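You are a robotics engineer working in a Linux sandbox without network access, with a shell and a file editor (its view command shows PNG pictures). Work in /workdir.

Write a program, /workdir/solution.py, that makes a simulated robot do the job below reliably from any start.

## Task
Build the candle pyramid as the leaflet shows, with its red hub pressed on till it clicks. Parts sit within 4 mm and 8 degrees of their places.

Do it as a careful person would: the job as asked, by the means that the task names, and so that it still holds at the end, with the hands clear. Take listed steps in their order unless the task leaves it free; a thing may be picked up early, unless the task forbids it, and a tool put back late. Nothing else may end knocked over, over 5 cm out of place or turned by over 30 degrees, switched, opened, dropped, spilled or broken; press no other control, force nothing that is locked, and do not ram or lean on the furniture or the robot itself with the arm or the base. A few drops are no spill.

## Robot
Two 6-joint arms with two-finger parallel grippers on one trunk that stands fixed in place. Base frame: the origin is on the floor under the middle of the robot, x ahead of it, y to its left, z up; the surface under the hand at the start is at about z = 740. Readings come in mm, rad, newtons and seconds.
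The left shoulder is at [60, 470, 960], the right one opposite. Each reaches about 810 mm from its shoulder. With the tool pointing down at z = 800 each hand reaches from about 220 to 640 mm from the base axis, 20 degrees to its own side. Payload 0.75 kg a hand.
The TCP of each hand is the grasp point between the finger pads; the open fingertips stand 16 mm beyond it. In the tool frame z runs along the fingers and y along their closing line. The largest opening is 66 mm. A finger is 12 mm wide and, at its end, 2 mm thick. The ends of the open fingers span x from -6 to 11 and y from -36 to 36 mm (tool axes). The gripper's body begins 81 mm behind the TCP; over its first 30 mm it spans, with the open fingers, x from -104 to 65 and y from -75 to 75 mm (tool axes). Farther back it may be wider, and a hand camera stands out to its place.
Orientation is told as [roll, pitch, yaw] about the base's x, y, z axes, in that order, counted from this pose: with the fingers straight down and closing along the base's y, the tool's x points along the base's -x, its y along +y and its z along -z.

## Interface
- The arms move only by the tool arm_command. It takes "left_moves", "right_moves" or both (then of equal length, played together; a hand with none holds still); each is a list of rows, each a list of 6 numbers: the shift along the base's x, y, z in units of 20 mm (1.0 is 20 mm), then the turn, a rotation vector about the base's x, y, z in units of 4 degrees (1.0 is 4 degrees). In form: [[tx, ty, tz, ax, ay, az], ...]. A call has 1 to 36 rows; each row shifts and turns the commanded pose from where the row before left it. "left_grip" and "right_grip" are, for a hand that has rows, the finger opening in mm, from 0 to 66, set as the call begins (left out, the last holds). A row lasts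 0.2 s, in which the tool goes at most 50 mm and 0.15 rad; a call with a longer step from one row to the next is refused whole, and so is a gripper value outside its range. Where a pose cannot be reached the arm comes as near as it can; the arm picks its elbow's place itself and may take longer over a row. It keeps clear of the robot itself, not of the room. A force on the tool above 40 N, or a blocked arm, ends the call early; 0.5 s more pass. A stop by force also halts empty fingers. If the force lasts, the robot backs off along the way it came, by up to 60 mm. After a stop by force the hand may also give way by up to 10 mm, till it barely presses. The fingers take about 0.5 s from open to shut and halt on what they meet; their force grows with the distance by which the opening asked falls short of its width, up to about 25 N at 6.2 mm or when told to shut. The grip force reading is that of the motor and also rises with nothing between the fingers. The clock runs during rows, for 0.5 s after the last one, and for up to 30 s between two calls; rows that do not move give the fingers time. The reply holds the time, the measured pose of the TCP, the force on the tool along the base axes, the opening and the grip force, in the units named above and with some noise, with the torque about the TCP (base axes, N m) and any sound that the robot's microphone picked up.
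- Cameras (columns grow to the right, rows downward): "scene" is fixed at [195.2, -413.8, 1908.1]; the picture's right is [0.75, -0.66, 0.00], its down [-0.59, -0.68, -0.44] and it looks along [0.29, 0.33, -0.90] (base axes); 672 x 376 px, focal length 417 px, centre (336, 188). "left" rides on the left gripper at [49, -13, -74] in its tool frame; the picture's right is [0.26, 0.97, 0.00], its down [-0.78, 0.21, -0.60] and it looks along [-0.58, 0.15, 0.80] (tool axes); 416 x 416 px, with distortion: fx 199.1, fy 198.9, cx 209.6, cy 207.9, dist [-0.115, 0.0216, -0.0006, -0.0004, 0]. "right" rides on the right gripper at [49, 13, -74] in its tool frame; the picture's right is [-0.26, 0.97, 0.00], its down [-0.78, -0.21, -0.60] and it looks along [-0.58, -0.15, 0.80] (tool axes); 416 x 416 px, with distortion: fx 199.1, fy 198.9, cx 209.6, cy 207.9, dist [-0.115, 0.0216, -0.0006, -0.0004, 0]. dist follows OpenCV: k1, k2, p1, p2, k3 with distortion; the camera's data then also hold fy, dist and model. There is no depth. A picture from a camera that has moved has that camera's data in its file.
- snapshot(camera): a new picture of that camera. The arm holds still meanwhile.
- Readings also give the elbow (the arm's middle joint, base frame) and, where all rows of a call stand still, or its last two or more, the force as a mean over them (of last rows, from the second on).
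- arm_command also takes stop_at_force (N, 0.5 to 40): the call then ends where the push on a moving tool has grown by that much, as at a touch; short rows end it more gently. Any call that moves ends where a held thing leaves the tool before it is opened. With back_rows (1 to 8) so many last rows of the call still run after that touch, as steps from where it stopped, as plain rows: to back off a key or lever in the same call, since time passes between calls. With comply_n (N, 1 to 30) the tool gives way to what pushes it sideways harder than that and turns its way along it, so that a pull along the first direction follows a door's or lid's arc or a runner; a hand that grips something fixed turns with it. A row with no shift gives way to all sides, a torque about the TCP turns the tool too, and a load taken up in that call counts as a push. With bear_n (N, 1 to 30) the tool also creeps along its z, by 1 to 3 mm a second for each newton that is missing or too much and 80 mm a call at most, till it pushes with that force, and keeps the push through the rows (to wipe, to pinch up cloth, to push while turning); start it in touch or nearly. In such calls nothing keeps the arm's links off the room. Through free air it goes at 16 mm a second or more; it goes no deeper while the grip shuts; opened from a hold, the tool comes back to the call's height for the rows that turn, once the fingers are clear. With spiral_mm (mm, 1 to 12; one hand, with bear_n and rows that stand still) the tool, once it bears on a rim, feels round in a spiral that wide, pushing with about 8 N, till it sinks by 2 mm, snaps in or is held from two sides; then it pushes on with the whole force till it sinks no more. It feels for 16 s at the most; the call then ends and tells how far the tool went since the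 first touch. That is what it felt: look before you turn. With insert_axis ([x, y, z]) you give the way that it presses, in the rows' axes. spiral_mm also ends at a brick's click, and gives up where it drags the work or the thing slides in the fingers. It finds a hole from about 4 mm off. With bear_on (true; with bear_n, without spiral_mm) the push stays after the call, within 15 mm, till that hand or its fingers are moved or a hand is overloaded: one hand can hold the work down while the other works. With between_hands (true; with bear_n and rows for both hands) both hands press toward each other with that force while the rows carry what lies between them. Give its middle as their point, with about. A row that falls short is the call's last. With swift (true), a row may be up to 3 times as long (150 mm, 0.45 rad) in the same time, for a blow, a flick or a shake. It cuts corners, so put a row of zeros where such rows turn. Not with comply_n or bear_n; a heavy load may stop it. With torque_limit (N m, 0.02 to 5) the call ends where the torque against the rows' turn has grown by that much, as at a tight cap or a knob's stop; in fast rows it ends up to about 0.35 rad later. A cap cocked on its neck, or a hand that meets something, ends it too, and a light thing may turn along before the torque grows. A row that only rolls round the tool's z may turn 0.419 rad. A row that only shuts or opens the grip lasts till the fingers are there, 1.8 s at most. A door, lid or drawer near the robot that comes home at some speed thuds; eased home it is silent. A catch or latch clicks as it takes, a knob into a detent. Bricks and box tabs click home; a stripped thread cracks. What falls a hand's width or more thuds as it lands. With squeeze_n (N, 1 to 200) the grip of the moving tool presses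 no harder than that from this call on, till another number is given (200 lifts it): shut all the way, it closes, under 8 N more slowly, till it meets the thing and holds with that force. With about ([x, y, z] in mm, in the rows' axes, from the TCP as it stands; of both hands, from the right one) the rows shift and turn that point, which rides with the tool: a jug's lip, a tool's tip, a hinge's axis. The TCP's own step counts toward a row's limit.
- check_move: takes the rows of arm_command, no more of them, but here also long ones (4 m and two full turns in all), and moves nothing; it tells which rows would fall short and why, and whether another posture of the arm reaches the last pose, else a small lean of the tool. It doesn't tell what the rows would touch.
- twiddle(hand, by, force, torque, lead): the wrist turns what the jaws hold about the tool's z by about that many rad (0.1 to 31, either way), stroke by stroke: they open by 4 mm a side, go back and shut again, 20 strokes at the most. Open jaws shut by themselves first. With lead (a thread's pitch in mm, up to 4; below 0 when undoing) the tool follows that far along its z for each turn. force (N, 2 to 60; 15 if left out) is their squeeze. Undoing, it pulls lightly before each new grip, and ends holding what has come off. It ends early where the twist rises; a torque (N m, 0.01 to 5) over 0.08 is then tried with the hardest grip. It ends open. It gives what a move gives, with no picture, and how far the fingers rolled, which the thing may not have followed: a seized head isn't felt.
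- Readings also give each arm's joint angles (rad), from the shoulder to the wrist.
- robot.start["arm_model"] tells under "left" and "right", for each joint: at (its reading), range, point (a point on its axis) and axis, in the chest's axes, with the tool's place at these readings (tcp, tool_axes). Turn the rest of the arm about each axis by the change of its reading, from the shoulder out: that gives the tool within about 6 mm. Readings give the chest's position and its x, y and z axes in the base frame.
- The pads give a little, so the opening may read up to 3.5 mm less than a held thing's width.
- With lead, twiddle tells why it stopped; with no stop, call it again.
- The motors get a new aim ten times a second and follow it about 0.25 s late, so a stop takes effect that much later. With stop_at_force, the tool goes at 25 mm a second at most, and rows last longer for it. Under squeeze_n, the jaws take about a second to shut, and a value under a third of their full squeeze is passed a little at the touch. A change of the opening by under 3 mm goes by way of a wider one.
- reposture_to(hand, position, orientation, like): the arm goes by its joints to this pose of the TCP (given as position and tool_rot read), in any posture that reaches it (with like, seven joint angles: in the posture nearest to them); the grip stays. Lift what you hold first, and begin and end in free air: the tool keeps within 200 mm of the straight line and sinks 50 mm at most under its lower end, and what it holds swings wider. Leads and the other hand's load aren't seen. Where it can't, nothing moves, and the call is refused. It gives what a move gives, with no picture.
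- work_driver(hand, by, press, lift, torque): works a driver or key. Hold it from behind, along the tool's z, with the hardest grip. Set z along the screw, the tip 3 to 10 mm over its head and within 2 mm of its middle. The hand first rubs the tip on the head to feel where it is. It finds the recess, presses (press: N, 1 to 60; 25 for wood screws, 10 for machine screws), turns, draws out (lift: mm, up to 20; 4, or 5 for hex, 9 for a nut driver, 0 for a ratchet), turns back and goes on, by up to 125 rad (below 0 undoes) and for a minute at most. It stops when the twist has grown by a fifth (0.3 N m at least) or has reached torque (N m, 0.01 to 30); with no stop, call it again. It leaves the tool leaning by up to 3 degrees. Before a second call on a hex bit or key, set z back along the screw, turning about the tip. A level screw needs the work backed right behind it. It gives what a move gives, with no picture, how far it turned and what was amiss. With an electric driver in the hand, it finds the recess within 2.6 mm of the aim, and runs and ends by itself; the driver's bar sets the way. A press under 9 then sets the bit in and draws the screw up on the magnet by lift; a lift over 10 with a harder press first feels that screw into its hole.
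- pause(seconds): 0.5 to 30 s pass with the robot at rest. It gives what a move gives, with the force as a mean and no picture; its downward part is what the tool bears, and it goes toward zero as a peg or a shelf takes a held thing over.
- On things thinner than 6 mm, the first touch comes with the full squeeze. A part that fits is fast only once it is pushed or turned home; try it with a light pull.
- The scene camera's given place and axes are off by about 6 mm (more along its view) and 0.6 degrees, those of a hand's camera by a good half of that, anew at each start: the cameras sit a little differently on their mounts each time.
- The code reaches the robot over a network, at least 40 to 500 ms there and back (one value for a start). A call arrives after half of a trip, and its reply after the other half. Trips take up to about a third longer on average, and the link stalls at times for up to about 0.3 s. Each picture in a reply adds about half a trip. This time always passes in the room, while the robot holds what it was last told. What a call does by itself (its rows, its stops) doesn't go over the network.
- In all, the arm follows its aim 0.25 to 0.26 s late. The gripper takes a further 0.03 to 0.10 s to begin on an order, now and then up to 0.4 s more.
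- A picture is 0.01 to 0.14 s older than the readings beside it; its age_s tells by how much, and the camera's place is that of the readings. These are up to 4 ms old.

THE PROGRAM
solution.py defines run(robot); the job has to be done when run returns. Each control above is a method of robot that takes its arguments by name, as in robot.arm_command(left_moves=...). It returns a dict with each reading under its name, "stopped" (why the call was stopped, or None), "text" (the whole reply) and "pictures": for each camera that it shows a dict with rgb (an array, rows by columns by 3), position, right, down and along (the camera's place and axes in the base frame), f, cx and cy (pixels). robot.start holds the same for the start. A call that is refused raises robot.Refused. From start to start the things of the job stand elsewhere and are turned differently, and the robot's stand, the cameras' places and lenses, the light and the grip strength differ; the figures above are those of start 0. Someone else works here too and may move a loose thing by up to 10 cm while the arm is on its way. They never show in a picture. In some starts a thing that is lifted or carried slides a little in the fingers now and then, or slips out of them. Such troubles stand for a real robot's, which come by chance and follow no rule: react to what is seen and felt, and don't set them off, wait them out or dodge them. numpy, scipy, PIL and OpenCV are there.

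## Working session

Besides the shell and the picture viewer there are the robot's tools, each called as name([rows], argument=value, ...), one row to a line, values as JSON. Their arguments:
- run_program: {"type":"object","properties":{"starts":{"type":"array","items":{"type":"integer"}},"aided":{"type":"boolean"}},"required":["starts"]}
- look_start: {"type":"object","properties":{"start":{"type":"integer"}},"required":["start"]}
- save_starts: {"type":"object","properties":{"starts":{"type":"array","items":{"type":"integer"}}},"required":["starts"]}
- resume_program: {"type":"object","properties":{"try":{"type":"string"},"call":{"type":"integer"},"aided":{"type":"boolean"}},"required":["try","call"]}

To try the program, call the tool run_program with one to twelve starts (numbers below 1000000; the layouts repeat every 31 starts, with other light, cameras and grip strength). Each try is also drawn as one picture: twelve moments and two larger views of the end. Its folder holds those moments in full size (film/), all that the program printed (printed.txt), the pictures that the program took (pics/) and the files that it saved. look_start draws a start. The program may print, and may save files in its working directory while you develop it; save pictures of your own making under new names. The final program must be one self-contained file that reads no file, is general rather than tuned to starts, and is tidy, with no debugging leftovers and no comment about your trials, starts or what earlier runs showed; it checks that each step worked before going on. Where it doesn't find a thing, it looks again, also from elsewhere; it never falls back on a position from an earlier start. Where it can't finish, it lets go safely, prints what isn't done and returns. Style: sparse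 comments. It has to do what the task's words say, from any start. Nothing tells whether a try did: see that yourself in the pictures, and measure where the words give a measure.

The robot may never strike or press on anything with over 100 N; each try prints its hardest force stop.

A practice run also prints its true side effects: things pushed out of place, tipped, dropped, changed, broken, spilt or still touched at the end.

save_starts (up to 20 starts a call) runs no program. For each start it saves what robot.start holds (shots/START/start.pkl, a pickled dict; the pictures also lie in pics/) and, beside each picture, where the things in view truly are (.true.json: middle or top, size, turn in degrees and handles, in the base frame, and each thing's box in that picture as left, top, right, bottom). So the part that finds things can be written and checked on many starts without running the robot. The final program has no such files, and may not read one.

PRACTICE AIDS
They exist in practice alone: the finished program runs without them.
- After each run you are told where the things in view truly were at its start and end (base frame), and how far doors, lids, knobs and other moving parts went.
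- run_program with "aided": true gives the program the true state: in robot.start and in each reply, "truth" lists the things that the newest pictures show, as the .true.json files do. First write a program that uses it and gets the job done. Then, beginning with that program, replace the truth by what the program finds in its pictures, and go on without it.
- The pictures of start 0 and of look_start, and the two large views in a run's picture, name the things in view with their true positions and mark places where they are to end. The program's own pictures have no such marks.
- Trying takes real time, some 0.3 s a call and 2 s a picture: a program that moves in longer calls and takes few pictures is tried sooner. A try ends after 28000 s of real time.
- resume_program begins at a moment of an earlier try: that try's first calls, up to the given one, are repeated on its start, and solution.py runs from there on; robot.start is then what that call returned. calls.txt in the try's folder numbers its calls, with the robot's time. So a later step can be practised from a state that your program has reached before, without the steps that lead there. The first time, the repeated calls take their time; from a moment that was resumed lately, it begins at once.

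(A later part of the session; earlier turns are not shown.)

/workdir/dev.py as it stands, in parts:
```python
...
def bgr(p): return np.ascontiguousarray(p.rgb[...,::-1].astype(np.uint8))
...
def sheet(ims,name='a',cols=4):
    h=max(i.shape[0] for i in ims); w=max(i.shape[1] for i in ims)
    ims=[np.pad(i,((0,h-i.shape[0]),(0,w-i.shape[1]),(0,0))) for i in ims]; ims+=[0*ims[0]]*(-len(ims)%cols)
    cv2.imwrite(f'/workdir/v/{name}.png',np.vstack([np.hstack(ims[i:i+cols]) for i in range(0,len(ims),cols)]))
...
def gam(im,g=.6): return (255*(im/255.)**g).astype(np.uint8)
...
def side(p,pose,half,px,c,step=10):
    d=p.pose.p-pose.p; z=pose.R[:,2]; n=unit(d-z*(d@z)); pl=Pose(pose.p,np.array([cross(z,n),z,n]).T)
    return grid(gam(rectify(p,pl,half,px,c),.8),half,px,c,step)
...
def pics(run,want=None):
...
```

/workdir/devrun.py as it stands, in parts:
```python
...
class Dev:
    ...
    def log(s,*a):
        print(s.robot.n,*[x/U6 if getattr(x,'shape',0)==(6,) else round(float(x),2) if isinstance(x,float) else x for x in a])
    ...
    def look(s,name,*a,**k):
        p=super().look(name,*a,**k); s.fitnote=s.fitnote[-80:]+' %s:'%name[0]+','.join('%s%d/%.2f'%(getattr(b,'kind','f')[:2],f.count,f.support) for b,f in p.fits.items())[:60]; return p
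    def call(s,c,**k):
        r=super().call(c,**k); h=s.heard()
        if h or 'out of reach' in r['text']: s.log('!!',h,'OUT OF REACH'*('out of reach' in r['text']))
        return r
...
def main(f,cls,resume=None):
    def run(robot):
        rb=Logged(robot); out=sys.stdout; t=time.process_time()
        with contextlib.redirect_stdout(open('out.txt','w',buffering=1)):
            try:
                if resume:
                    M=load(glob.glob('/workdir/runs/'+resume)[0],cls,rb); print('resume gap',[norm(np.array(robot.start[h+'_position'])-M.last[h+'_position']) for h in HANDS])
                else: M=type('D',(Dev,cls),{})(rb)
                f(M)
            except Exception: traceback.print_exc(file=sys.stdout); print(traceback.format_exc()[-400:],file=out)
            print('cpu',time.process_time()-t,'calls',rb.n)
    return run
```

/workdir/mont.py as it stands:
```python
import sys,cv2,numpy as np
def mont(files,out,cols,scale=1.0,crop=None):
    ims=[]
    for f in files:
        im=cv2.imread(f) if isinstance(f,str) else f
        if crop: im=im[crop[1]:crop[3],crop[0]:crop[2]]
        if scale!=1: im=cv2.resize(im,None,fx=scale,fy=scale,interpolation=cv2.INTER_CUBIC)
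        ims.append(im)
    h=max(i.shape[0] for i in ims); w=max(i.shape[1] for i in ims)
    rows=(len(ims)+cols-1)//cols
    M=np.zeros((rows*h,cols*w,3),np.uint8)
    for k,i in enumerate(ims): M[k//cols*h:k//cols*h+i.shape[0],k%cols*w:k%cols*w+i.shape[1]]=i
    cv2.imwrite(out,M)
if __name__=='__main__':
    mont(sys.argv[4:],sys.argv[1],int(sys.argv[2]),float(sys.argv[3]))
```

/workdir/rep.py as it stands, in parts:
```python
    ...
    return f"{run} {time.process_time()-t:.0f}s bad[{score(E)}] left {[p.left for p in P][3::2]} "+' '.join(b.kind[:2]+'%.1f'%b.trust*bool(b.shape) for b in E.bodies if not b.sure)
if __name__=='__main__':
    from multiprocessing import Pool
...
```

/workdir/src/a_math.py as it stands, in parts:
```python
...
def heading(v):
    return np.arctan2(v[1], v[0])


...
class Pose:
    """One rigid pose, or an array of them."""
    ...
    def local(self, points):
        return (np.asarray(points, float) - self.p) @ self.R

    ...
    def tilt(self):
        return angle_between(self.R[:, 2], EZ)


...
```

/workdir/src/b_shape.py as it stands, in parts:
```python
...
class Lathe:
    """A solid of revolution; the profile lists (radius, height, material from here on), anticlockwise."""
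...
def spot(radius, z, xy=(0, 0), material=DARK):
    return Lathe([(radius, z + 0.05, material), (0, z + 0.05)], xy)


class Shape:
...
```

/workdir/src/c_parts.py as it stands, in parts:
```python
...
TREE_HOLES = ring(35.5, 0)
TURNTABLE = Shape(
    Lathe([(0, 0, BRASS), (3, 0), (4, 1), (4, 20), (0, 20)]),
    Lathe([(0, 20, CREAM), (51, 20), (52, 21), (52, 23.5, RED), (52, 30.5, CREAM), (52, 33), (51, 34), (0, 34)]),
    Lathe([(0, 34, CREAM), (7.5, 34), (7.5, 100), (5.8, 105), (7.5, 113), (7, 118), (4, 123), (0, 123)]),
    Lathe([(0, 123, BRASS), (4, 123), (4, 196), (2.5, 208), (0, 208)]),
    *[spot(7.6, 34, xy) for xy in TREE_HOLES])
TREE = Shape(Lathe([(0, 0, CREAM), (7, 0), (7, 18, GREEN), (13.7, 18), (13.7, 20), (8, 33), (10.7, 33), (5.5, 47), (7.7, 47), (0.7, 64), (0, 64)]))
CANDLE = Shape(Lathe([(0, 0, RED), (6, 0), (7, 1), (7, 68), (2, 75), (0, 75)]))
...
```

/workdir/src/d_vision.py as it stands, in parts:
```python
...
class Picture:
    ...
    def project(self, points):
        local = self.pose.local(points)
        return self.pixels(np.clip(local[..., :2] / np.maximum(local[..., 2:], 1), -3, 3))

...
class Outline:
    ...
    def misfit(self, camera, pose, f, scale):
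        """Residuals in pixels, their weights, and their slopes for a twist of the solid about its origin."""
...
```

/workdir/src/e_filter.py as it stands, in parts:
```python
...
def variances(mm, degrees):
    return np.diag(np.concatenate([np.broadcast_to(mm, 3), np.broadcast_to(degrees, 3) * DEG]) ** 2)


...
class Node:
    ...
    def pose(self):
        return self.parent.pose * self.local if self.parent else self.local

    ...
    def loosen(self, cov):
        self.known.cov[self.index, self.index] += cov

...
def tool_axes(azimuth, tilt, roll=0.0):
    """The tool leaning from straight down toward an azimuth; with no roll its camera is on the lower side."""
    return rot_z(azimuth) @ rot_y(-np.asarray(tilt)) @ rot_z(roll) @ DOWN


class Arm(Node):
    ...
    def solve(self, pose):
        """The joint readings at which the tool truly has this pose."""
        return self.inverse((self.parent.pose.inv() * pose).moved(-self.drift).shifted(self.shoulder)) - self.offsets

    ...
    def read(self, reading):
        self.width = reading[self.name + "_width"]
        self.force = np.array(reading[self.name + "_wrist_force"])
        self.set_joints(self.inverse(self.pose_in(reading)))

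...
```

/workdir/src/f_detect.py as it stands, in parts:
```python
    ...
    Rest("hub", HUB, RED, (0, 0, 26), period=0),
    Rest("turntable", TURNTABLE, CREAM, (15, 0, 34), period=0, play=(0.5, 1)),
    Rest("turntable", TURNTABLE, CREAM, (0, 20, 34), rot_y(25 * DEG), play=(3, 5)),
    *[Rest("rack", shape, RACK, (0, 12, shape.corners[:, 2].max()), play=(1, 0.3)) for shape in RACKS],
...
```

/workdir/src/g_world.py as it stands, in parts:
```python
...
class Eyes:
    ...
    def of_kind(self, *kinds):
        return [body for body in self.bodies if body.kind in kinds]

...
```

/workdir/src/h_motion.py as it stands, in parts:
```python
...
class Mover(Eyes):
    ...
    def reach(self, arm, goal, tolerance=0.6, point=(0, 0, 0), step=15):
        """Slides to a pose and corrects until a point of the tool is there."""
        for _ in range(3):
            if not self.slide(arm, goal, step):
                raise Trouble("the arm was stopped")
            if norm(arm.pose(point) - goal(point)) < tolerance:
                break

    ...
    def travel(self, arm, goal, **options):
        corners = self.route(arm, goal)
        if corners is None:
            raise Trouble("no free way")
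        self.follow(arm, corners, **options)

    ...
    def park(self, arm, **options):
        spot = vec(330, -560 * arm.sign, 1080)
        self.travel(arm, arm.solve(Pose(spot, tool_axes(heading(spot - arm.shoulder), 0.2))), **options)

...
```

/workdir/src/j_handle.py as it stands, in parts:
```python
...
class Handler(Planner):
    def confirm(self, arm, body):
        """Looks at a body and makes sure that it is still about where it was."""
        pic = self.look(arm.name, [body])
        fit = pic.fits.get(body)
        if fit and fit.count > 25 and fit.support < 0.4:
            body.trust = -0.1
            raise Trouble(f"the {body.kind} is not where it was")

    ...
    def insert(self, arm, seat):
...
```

View /workdir/v/a.png

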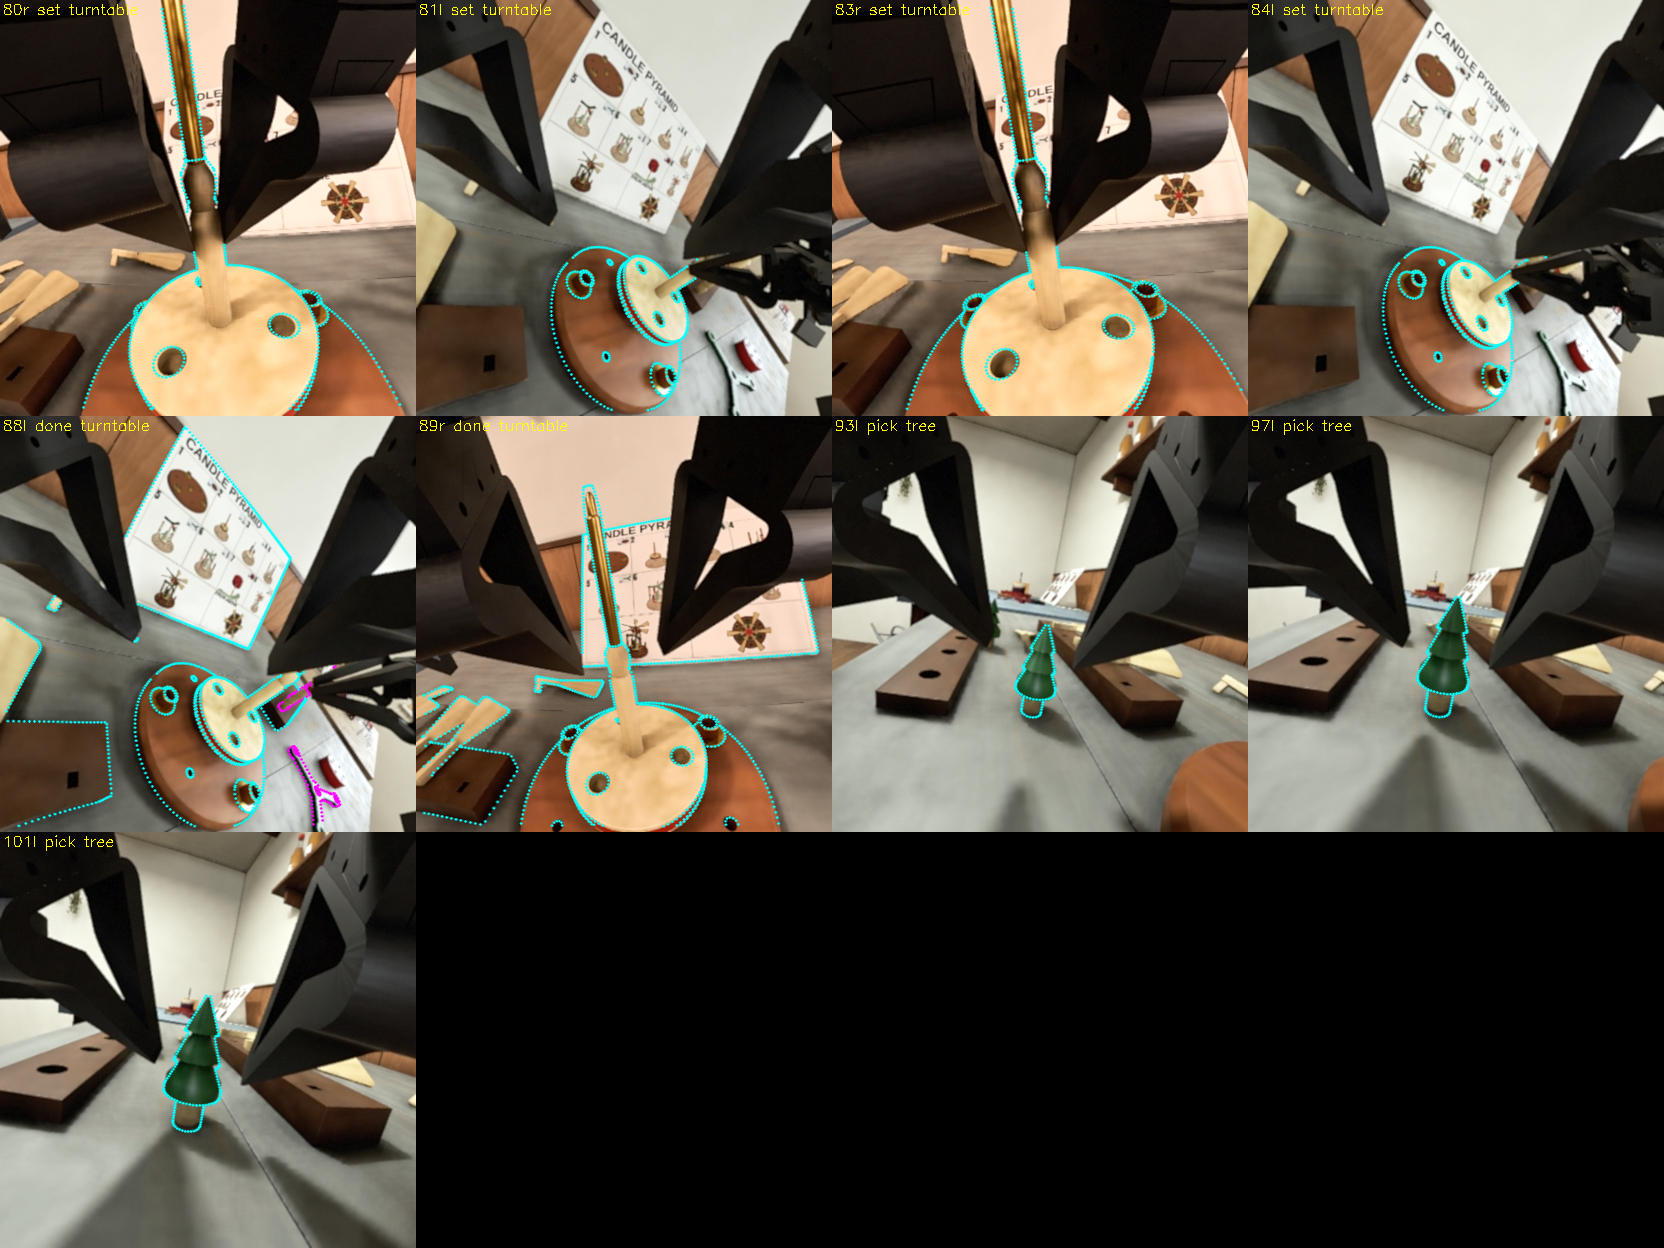

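```bash
cd /workdir; cat > solution.py <<'E'
import sys; sys.path.insert(0,'/workdir')
from devrun import *
def job(M):
    arm=M.arms['left']
    for a in M.arms.values(): M.park(a)
    body=min(M.of_kind('tree'),key=lambda b:norm(b.pose.p[:2]-(332,262)))
    az=heading(body.pose.p-arm.shoulder)
    def grip(h,tilt=0,d=0):
        R=tool_axes(az,tilt*DEG); return Pose(body.pose.p*(1,1,0)+vec(0,0,body.pose.p[2]+h)-R@(PAD-d*EZ),R)
    M.tag='probe'
    M.travel(arm,arm.solve(grip(100)),left_grip=42)
    for h in (70,57,50,44,38,32,27,22,17):
        body.loosen(variances((2,2,.1),(.2,.2,1))); M.confirm(arm,body); M.reach(arm,grip(h)); M.confirm(arm,body); M.reach(arm,grip(h))
        if h<70:
            M.grip(arm,0,squeeze_n=4); M.call('pause',seconds=.5); w=arm.width; M.look('left',[body])
            M.log(h,body.pose.local(arm.pose(PAD)),w,M.last['left_gripper_force'],body.pose.tilt()/DEG)
            M.grip(arm,42)
    M.reach(arm,grip(100))
run=main(job,Handler,'014_start2/ck_99.pkl')
E
sed -i 's/    return run$/    return run/' devrun.py; rm -f v/a.png; python - <<'E'
from dev import *
P=pics('014_start2',lambda i,r:70<=i<=99)+pics('014_start0',lambda i,r:i in(89,88,84,65))
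print([(p.i,p.name) for p in P])
ims=[]
for p in P:
    if p.i in (75,94,98,99,65,84,88,89):
        X=[b for b in p.bodies if b[0]=='turntable'][0][2]
        ims.append(side(p,X,115,2.4,(0,95),20))
sheet(ims,cols=4)
E
```

```text
[(71, 'right'), (74, 'right'), (75, 'left'), (79, 'right'), (80, 'left'), (84, 'right'), (85, 'left'), (90, 'right'), (91, 'left'), (93, 'right'), (94, 'left'), (98, 'left'), (99, 'right'), (65, 'left'), (84, 'left'), (88, 'left'), (89, 'right')]
```

resume_program(try="014_start2", call=99)

```text
start 2: the program ran to its end; ended at 398 s after 100 calls; force stops 0; side effects: none; picture: runs/015_start2/film.png
truly, at the start (base frame, mm): pyramid base middle [409.0, -51.0, 760.0], turned 177.0 degrees; turntable middle [607.0, -449.0, 835.0], turned 32.0 degrees; little fir tree middle [332.0, 262.0, 772.0], turned 38.0 degrees; pyramid candle middle [239.0, 307.0, 782.0], turned -85.0 degrees; little fir tree middle [240.0, 22.0, 772.0], turned 70.0 degrees; pyramid candle middle [244.0, 262.0, 782.0], turned -85.0 degrees; little fir tree middle [238.0, 432.0, 772.0], turned -64.0 degrees; pyramid candle middle [248.0, 217.0, 782.0], turned -85.0 degrees; turned pillar middle [488.0, -278.0, 841.0], turned -88.0 degrees; turned pillar middle [489.0, -323.0, 841.0], turned -88.0 degrees; turned pillar middle [490.0, -368.0, 841.0], turned -88.0 degrees; three-armed yoke middle [335.0, -269.0, 745.0], turned -175.0 degrees; pyramid vane middle [523.0, 428.0, 747.0], turned 93.0 degrees; pyramid vane middle [346.0, 437.0, 747.0], turned 94.0 degrees; pyramid vane middle [483.0, 259.0, 765.0], turned -3.0 degrees; pyramid vane middle [481.0, 209.0, 765.0], turned -3.0 degrees
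truly, at the end (base frame, mm): pyramid base middle [409.0, -51.0, 760.0], turned 177.0 degrees; turntable middle [409.0, -51.0, 864.0], turned 43.0 degrees; little fir tree middle [333.0, 262.0, 772.0], turned 38.0 degrees; pyramid candle middle [239.0, 307.0, 782.0], turned -85.0 degrees; little fir tree middle [240.0, 22.0, 772.0], turned 70.0 degrees; pyramid candle middle [244.0, 262.0, 782.0], turned -85.0 degrees; little fir tree middle [238.0, 432.0, 772.0], turned -64.0 degrees; pyramid candle middle [248.0, 217.0, 782.0], turned -85.0 degrees; turned pillar middle [488.0, -278.0, 841.0], turned -88.0 degrees; turned pillar middle [489.0, -323.0, 841.0], turned -88.0 degrees; turned pillar middle [490.0, -368.0, 841.0], turned -88.0 degrees; three-armed yoke middle [335.0, -269.0, 745.0], turned -175.0 degrees; pyramid vane middle [523.0, 428.0, 747.0], turned 93.0 degrees; pyramid vane middle [346.0, 437.0, 747.0], turned 94.0 degrees; pyramid vane middle [483.0, 259.0, 765.0], turned -3.0 degrees; pyramid vane middle [481.0, 209.0, 765.0], turned -3.0 degrees
```

View /workdir/v/a.png

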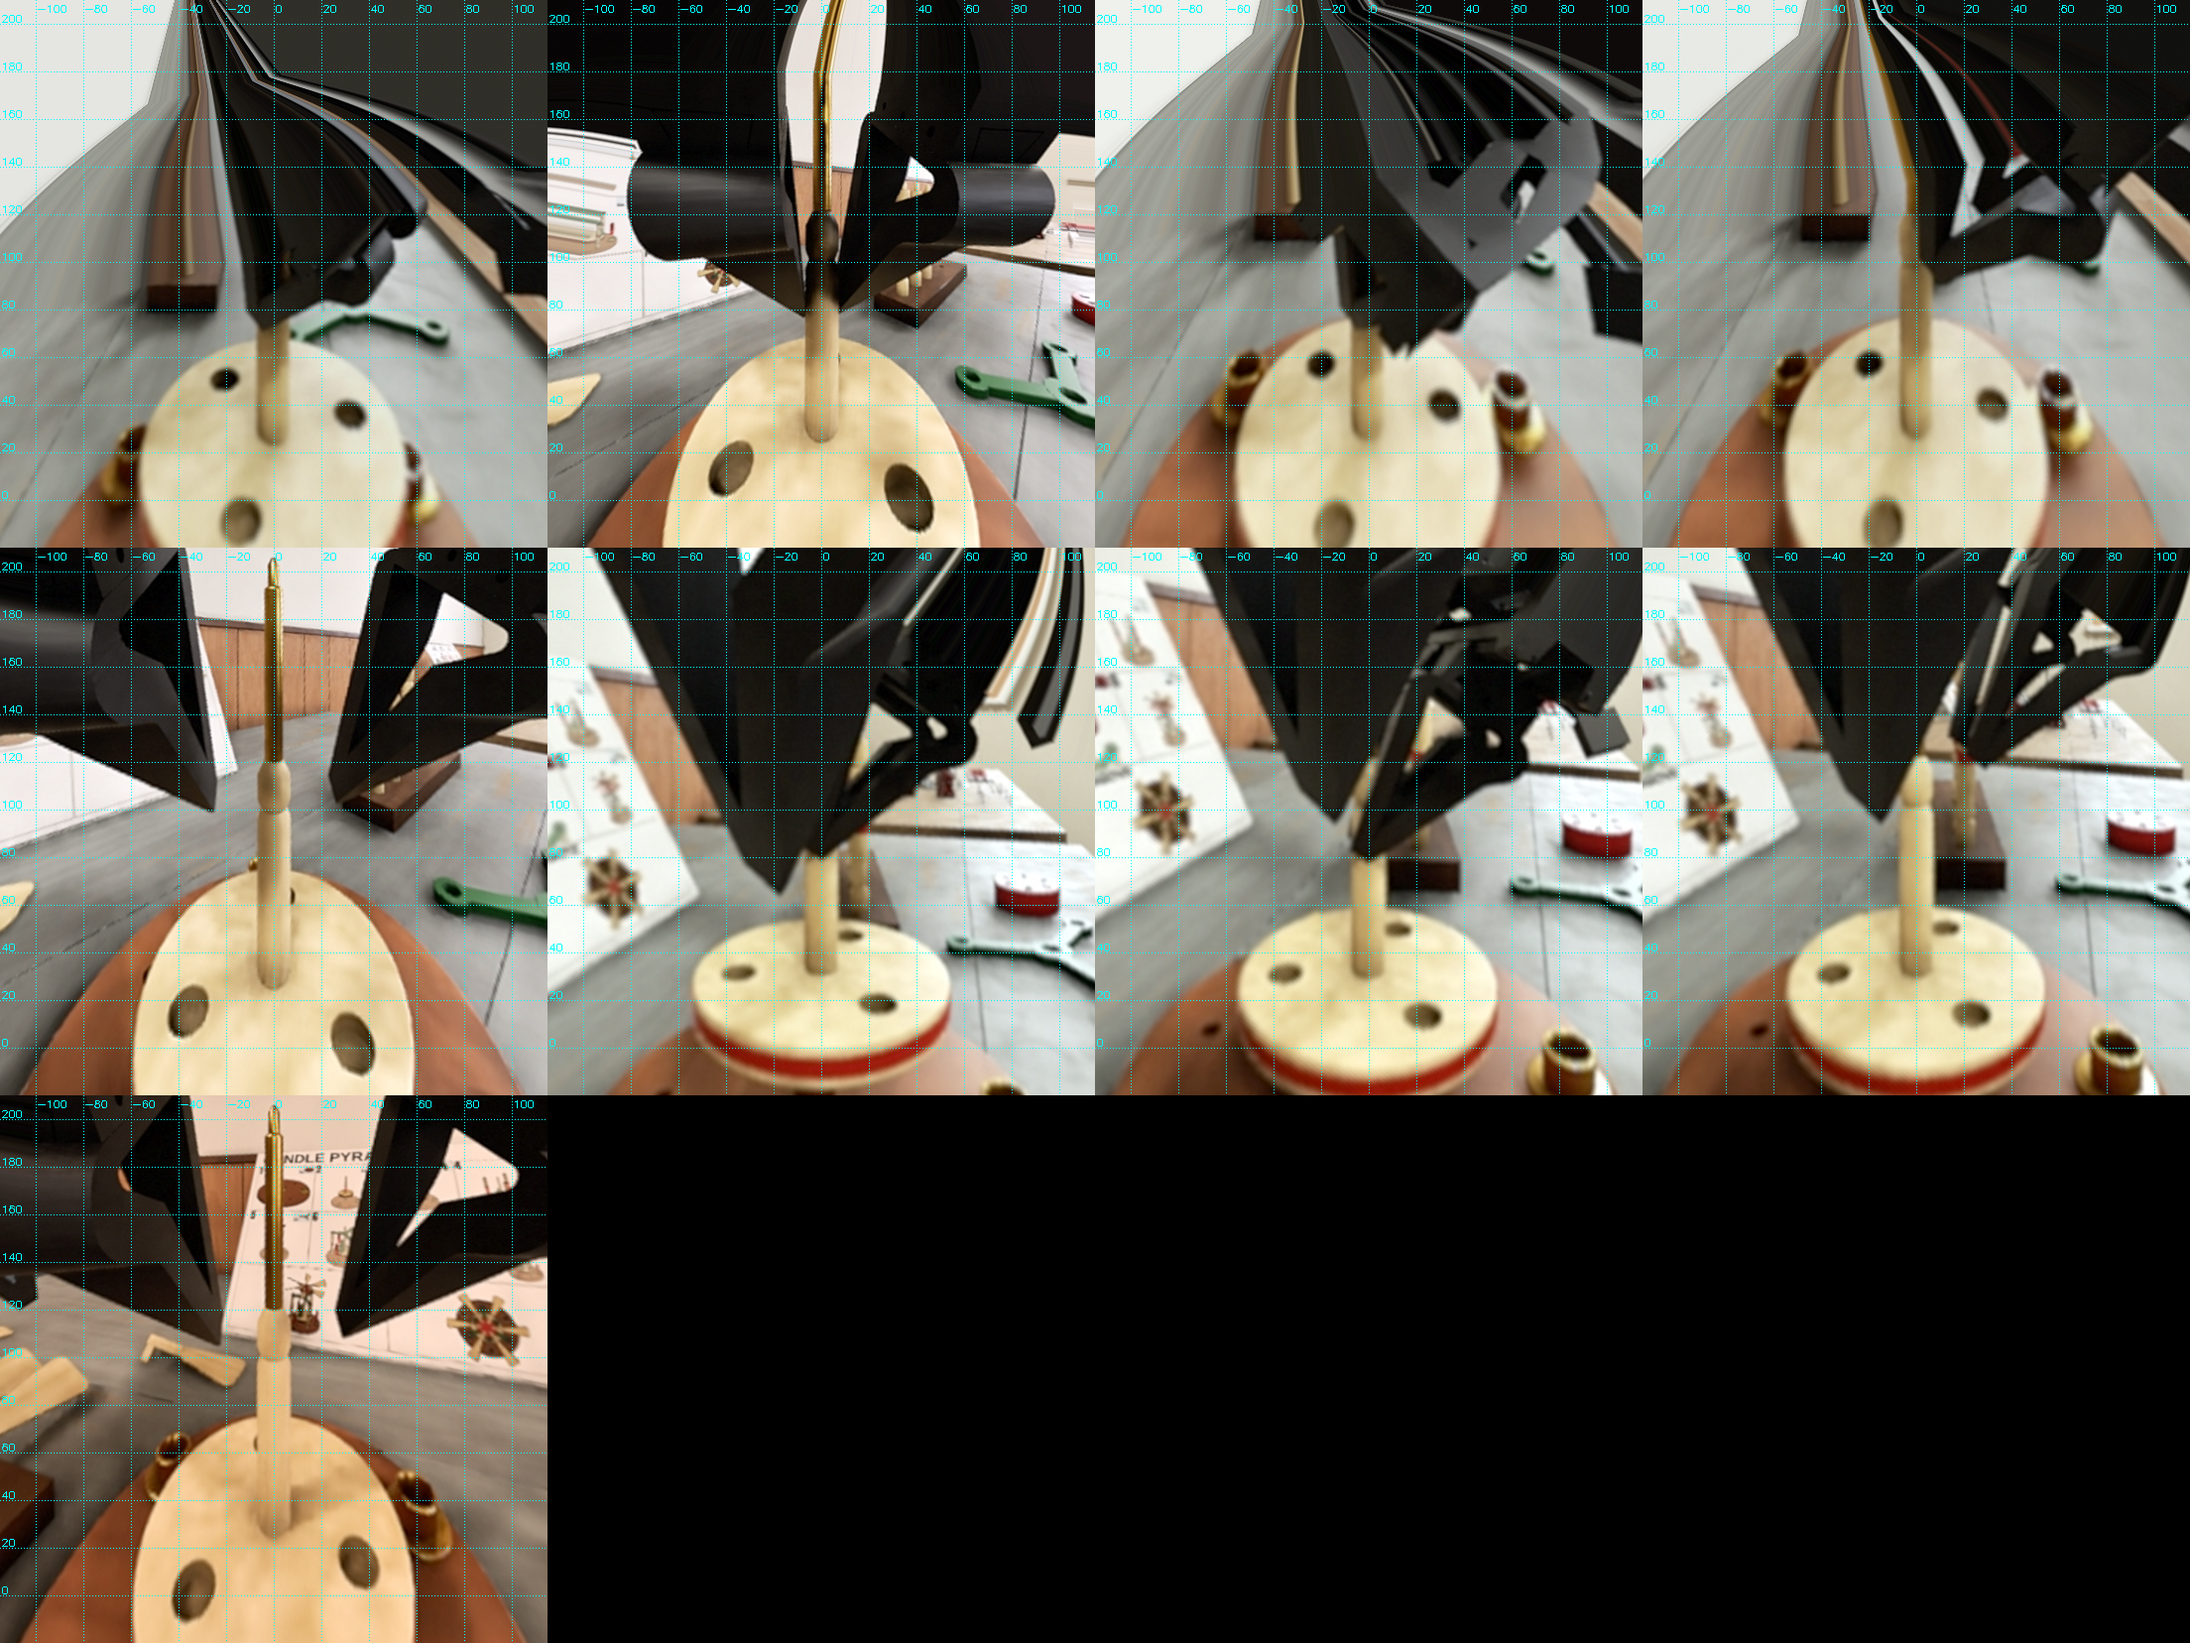

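```bash
cd /workdir; cat runs/015_start2/out.txt; cat ba.py
```

```text
resume gap [np.float64(0.5385164807134277), np.float64(1.0344080432788911)]
22 57 [-0.87 -1.4  59.07] 4.7 4.7 0.18
34 50 [-0.7  -1.26 50.11] 11.9 3.0 0.32
44 44 [-0.82 -1.77 43.22] 15.5 6.2 1.68
52 38 [-0.78 -1.78 38.66] 16.2 2.6 2.02
62 32 [-0.84 -1.44 32.44] 18.2 4.3 2.38
74 27 [-0.64 -1.66 26.97] 21.6 4.1 2.84
84 22 [ 0.14 -0.52 22.88] 21.9 3.9 2.9
96 17 [-0.11 -0.53 17.31] 26.6 4.4 3.21
cpu 3.162824844 calls 100
from dev import *
from scipy.spatial import cKDTree
ring=lambda r,a0,n=3:[(r*np.cos((a0+360/n*k)*DEG),r*np.sin((a0+360/n*k)*DEG)) for k in range(n)]
def m_base(d):
    h=d['h']
    return Shape(Lathe([(0,0,WOOD),(100-d['c0'],0),(100,d['c0']),(100,h-d['ch']),(100-d['cr'],h),(0,h)]),
        Lathe([(d['br'],h,BRASS),(d['br'],40),(d['bh'],40,DARK),(0,40)]),
        *[spot(d['hr'],h,xy) for xy in ring(72,90)],
        *[Lathe([(d['d0'],h,BRASS),(d['dr'],h+d['dh']),(d['cu'],h+d['dh']),(d['cu'],d['ct']),(d['ci'],d['ct'],DARK),(0,d['ct'])],xy) for xy in ring(d['R'],30)])
def m_pillar(d):
    return Shape(Lathe([(0,0,CREAM),(d['pr'],0),(d['pr'],d['z0']),(8,d['z0']),(8,d['z0']+14),(6.5,d['z0']+17),(d['r1'],d['z0']+24),(d['r2'],d['b0'],RED),(d['r2'],d['b1'],CREAM),(d['r1'],d['z1']-24),(6.5,d['z1']-17),(8,d['z1']-14),(8,d['z1']),(d['pr'],d['z1']),(d['pr'],171),(2,174),(0,174)]))
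def m_yoke(d):
    return Shape(Lathe([(0,0,GREEN),(d['c'],0),(d['c'],10),(d['ch'],10,DARK),(0,10)]),
        *[Lathe([(0,0,GREEN),(10,0),(10,10),(d['eh'],10,DARK),(0,10)],xy) for xy in ring(72,90)],
        *[box((d['c']-3,65),(-d['w'],d['w']),(d['z0'],d['z1']),GREEN,Pose(R=rot_z((90+120*k)*DEG))) for k in range(3)])
MODELS=dict(base=[m_base,dict(h=20,c0=2,ch=3,cr=3,br=9,bh=5.5,hr=4.3,d0=14,dr=16,dh=2,cu=10,ct=36,ci=7.5,R=80)],
    pillar=[m_pillar,dict(pr=3.5,z0=12,z1=162,r1=7.5,r2=7.5,b0=80,b1=94)],
    yoke=[m_yoke,dict(c=13,ch=5,eh=5,w=6,z0=1,z1=9)])
def make(n): return MODELS[n][0](MODELS[n][1])
class Obj:
    def __init__(s,kind,pose,sig): s.kind=kind; s.pose=s.prior=pose; s.sig=np.array(sig,float)
def shape_slopes(p,o,pose,J,shapes):
    eye=pose.local(p.pose.p); g=J[:,:3]@pose.R; out=[]
    def near(sh):
        E=[pc.edges(eye,0.7) for pc in sh.pieces]; X,T=(np.concatenate(a) for a in zip(*E)); T=T/norm(T,axis=1,keepdims=True)
        k=cKDTree(X).query(o.points,4)[1]; d=X[k]-o.points[:,None]; d-=T[k]*(d*T[k]).sum(2,keepdims=True)
        cost=norm(d,axis=2)+3*np.abs((T[k]*g[:,None]).sum(2))/norm(g,axis=1)[:,None]
        d=d[np.arange(len(d)),cost.argmin(1)]; return (d*g).sum(1)*(norm(d,axis=1)<0.45)
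    return np.stack([near(sh)/0.15 for sh in shapes],1)
def bundle(groups,free,reach=2.5,camsig=(15,15,15,.08,.08,.08),shsig=2,bias=0.15):
    "groups: [(pictures, objects)]; free: kinds whose shape is refined"
    SH={n:make(n) for n in MODELS}; ix={}; n=0; PS={}
    for k in free:
        f,d=MODELS[k]; ix[k]=slice(n,n+len(d)); n+=len(d); PS[k]=[f({**d,a:d[a]+0.15}) for a in d]
    ns=n
    for P,O in groups:
        for o in O+P: ix[id(o)]=slice(n,n+6); n+=6
    H=np.zeros((n,n)); g=np.zeros(n); H[range(ns),range(ns)]=1/shsig**2; R={}
    for P,O in groups:
        for o in O:
            i=ix[id(o)]; H[i,i]+=np.diag(1/o.sig**2); g[i]+=o.prior.twist_to(o.pose)/o.sig**2
        scene=[(SH[o.kind],o.pose) for o in O]
        for p in P:
            i=ix[id(p)]; s=np.array(getattr(p,'sig',camsig)); H[i,i]+=np.diag(1/s**2); g[i]+=getattr(p,'prior',p.told).twist_to(p.pose)/s**2; p.outs=[]; p.info=np.zeros((6,6))
            sc=scene+getattr(p,'extra',[])
            for k,ob in enumerate(O):
                if norm(ob.pose.p-p.pose.p)>getattr(ob,'far',600): continue
                o=Outline(p,sc,k); o.search(p,reach)
                if len(o.points)<8: continue
                p.outs.append(o)
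                r,w,J=o.misfit(p.pose,ob.pose,p.f[0],reach/3); R.setdefault(ob.kind,[]).extend(r[w>0]); w=w*3
                cols=[J,-J@lever(ob.pose.p-p.pose.p)]; idx=np.r_[ix[id(ob)],i]; p.info+=cols[1].T*w@cols[1]
                if ob.kind in free: cols.append(shape_slopes(p,o,ob.pose,J,PS[ob.kind])); idx=np.r_[idx,ix[ob.kind]]
                A=np.concatenate(cols,1); aw=A.T@w; den=w.sum()+1/bias**2
                H[np.ix_(idx,idx)]+=A.T*w@A-np.outer(aw,aw)/den; g[idx]+=A.T@(w*r)-aw*(w@r)/den
    C=np.linalg.inv(H); dx=-C@g
    for k in free:
        d=MODELS[k][1]
        for a,v in zip(d,dx[ix[k]]): d[a]=round(float(d[a]+np.clip(v,-1.5,1.5)),2)
        print(k,' '.join('%s=%.1f(%.1f)'%(a,d[a],s) for a,s in zip(d,np.sqrt(np.diag(C)[ix[k]]))))
    for P,O in groups:
        for o in O+P: o.pose=o.pose.moved(dx[ix[id(o)]]); o.cov=C[ix[id(o)],ix[id(o)]]
    print({k:(len(v),round(float(np.median(v)),2),round(float(np.median(np.abs(v))),2)) for k,v in R.items()})
def load(run):
    P=snaps(f'runs/{run}/log.pkl'); O=[]
    for t in P[0].truth:
        k=t['name'].split()[-1]
        if k in MODELS and t['tilt']<1: O.append(Obj(k,truth_pose(t)*Pose([0,-18*(k=='yoke'),0]),[.3,.3,.05 if k!='pillar' else .3,1e-4,1e-4,.3*DEG] if k!='pillar' else [.4,.4,.3,.005,.005,1e-3]))
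    return P,O
```

```bash
cd /workdir; python - <<'E'
p='src/c_parts.py'; s=open(p).read()
a=s.index("TURNTABLE = Shape("); b=s.index("TREE = Shape")
s=s[:a]+'''TURNTABLE = Shape(
    Lathe([(0, 0, BRASS), (3, 0), (4, 1), (4, 24), (0, 24)]),
    Lathe([(0, 24, CREAM), (51, 24), (52, 25), (52, 27.5, RED), (52, 34.5, CREAM), (52, 37), (51, 38), (0, 38)]),
    Lathe([(0, 38, CREAM), (7, 38), (7, 102), (5.8, 105), (7.3, 114), (6, 123), (4, 125), (0, 125)]),
    Lathe([(0, 125, BRASS), (4, 125), (4, 196), (2.5, 196), (2.5, 205), (1, 208), (0, 208)]),
    *[spot(7.6, 38, xy) for xy in TREE_HOLES])
'''+s[b:]
open(p,'w').write(s)
E
sed -i 's/CREAM, (15, 0, 34), period/CREAM, (15, 0, 38), period/; s/CREAM, (0, 20, 34), rot_y/CREAM, (0, 20, 38), rot_y/' src/f_detect.py
cat > zo.py <<'E'
"zoomed refits: green = borne out, red = not"
from dev import *
def refit(p,kind,shift=None,sig=(2,1.5)):
    C=[(k,b) for k,b in enumerate(p.bodies) if b[0]==kind and k in p.r['fits'] and p.r['fits'][k][0]>20]
    k,b=max(C,key=lambda c:p.r['fits'][c[0]][0]); fix=lambda s,x:(s,x*Pose((0,0,-4)) if shift and s is TURNTABLE else x)
    sc=[fix(b[1],b[2])]+[fix(s,x) for s,x in p.solids if x is not b[2]]
    return Fit(p,sc,0,variances(*sig)),sc
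def zoom(p,f,size=560,pad=12):
    o=f.outline; r,w,_=o.misfit(p.pose,f.pose,p.f[0],.8); uv=p.project(f.pose(o.points)); lo,hi=uv.min(0)-pad,uv.max(0)+pad; c=(lo+hi)/2; s=size/max(hi-lo)
    A=np.array([[s,0,size/2-c[0]*s],[0,s,size/2-c[1]*s]]); im=cv2.warpAffine(gam(bgr(p),.7),A,(size,size),flags=cv2.INTER_CUBIC)
    for (u,v),ok,found in zip(uv*s+A[:,2],(w>0)&(np.abs(r)<1),w>0): cv2.circle(im,(int(u*16),int(v*16)),18,(0,255,0) if ok else (255,0,255) if found else (0,0,255),-1,cv2.LINE_AA,4)
    im=cv2.rotate(im,cv2.ROTATE_180); cv2.putText(im,'%d%s %d %.2f'%(p.i,p.name[0],f.count,f.support),(2,14),0,.5,(0,255,255),1); return im
if __name__=='__main__':
    if os.path.exists('v/a.png'): os.remove('v/a.png')
    ims=[]
    for a in sys.argv[1:]:
        run,i,kind=a.split(':'); p=pics(run,lambda j,r:j==int(i))[0]; ims.append(zoom(p,refit(p,kind,run[:3]<'016')[0]))
    sheet(ims,cols=3)
E
python zo.py 014_start0:88:base 014_start2:98:base 014_start0:89:turntable 014_start0:88:turntable 014_start2:98:turntable 014_start0:101:tree
```

```text
(no output)
```

View /workdir/v/a.png

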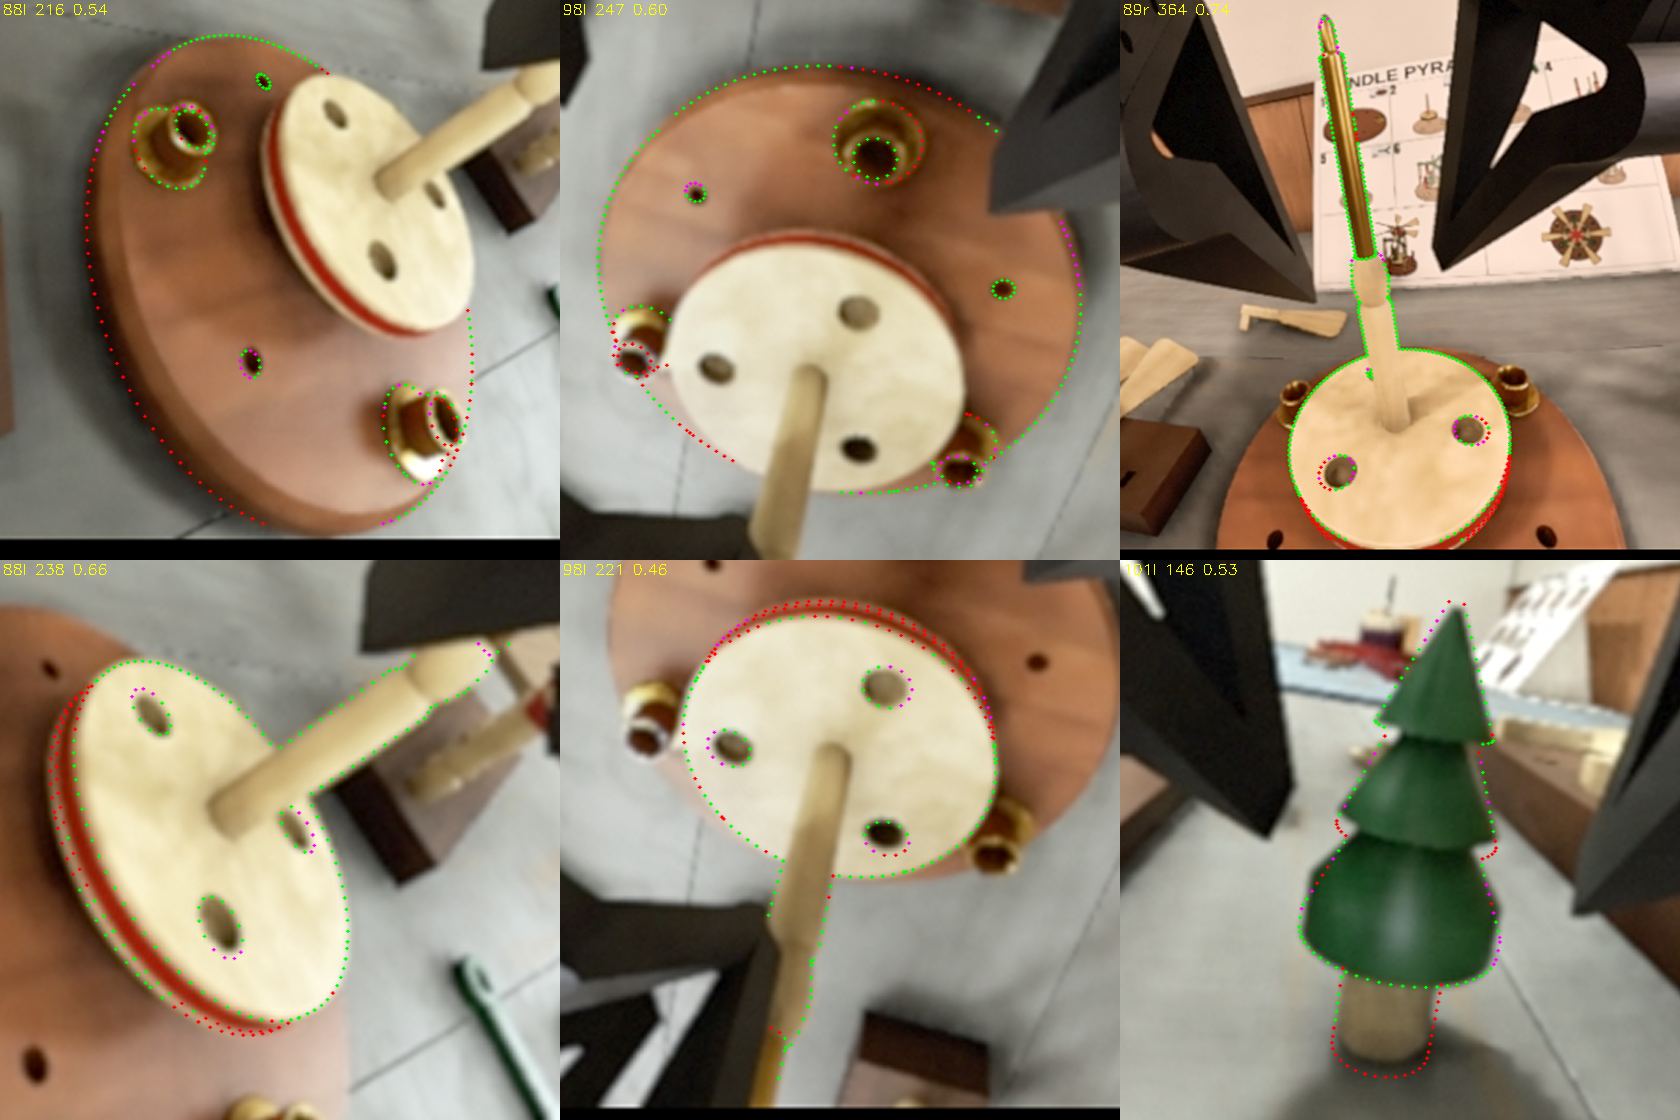

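```bash
cd /workdir; rm -f v/a.png; python - <<'E'
from dev import *
P=pics('014_start2',lambda i,r:r['tag']=='pick tree')+pics('014_start0',lambda i,r:r['tag']=='pick tree')
ims=[]
for p in P:
    k=list(p.r['fits'])[-1]; X=Pose(*p.r['fits'][k][3]); p.rgb=255*(p.rgb/255)**.8
    ims.append(side(p,X,38,7,(0,32),10))
sheet(ims[1:3]+ims[-1:],cols=3)
E
```

```text
(no output)
```

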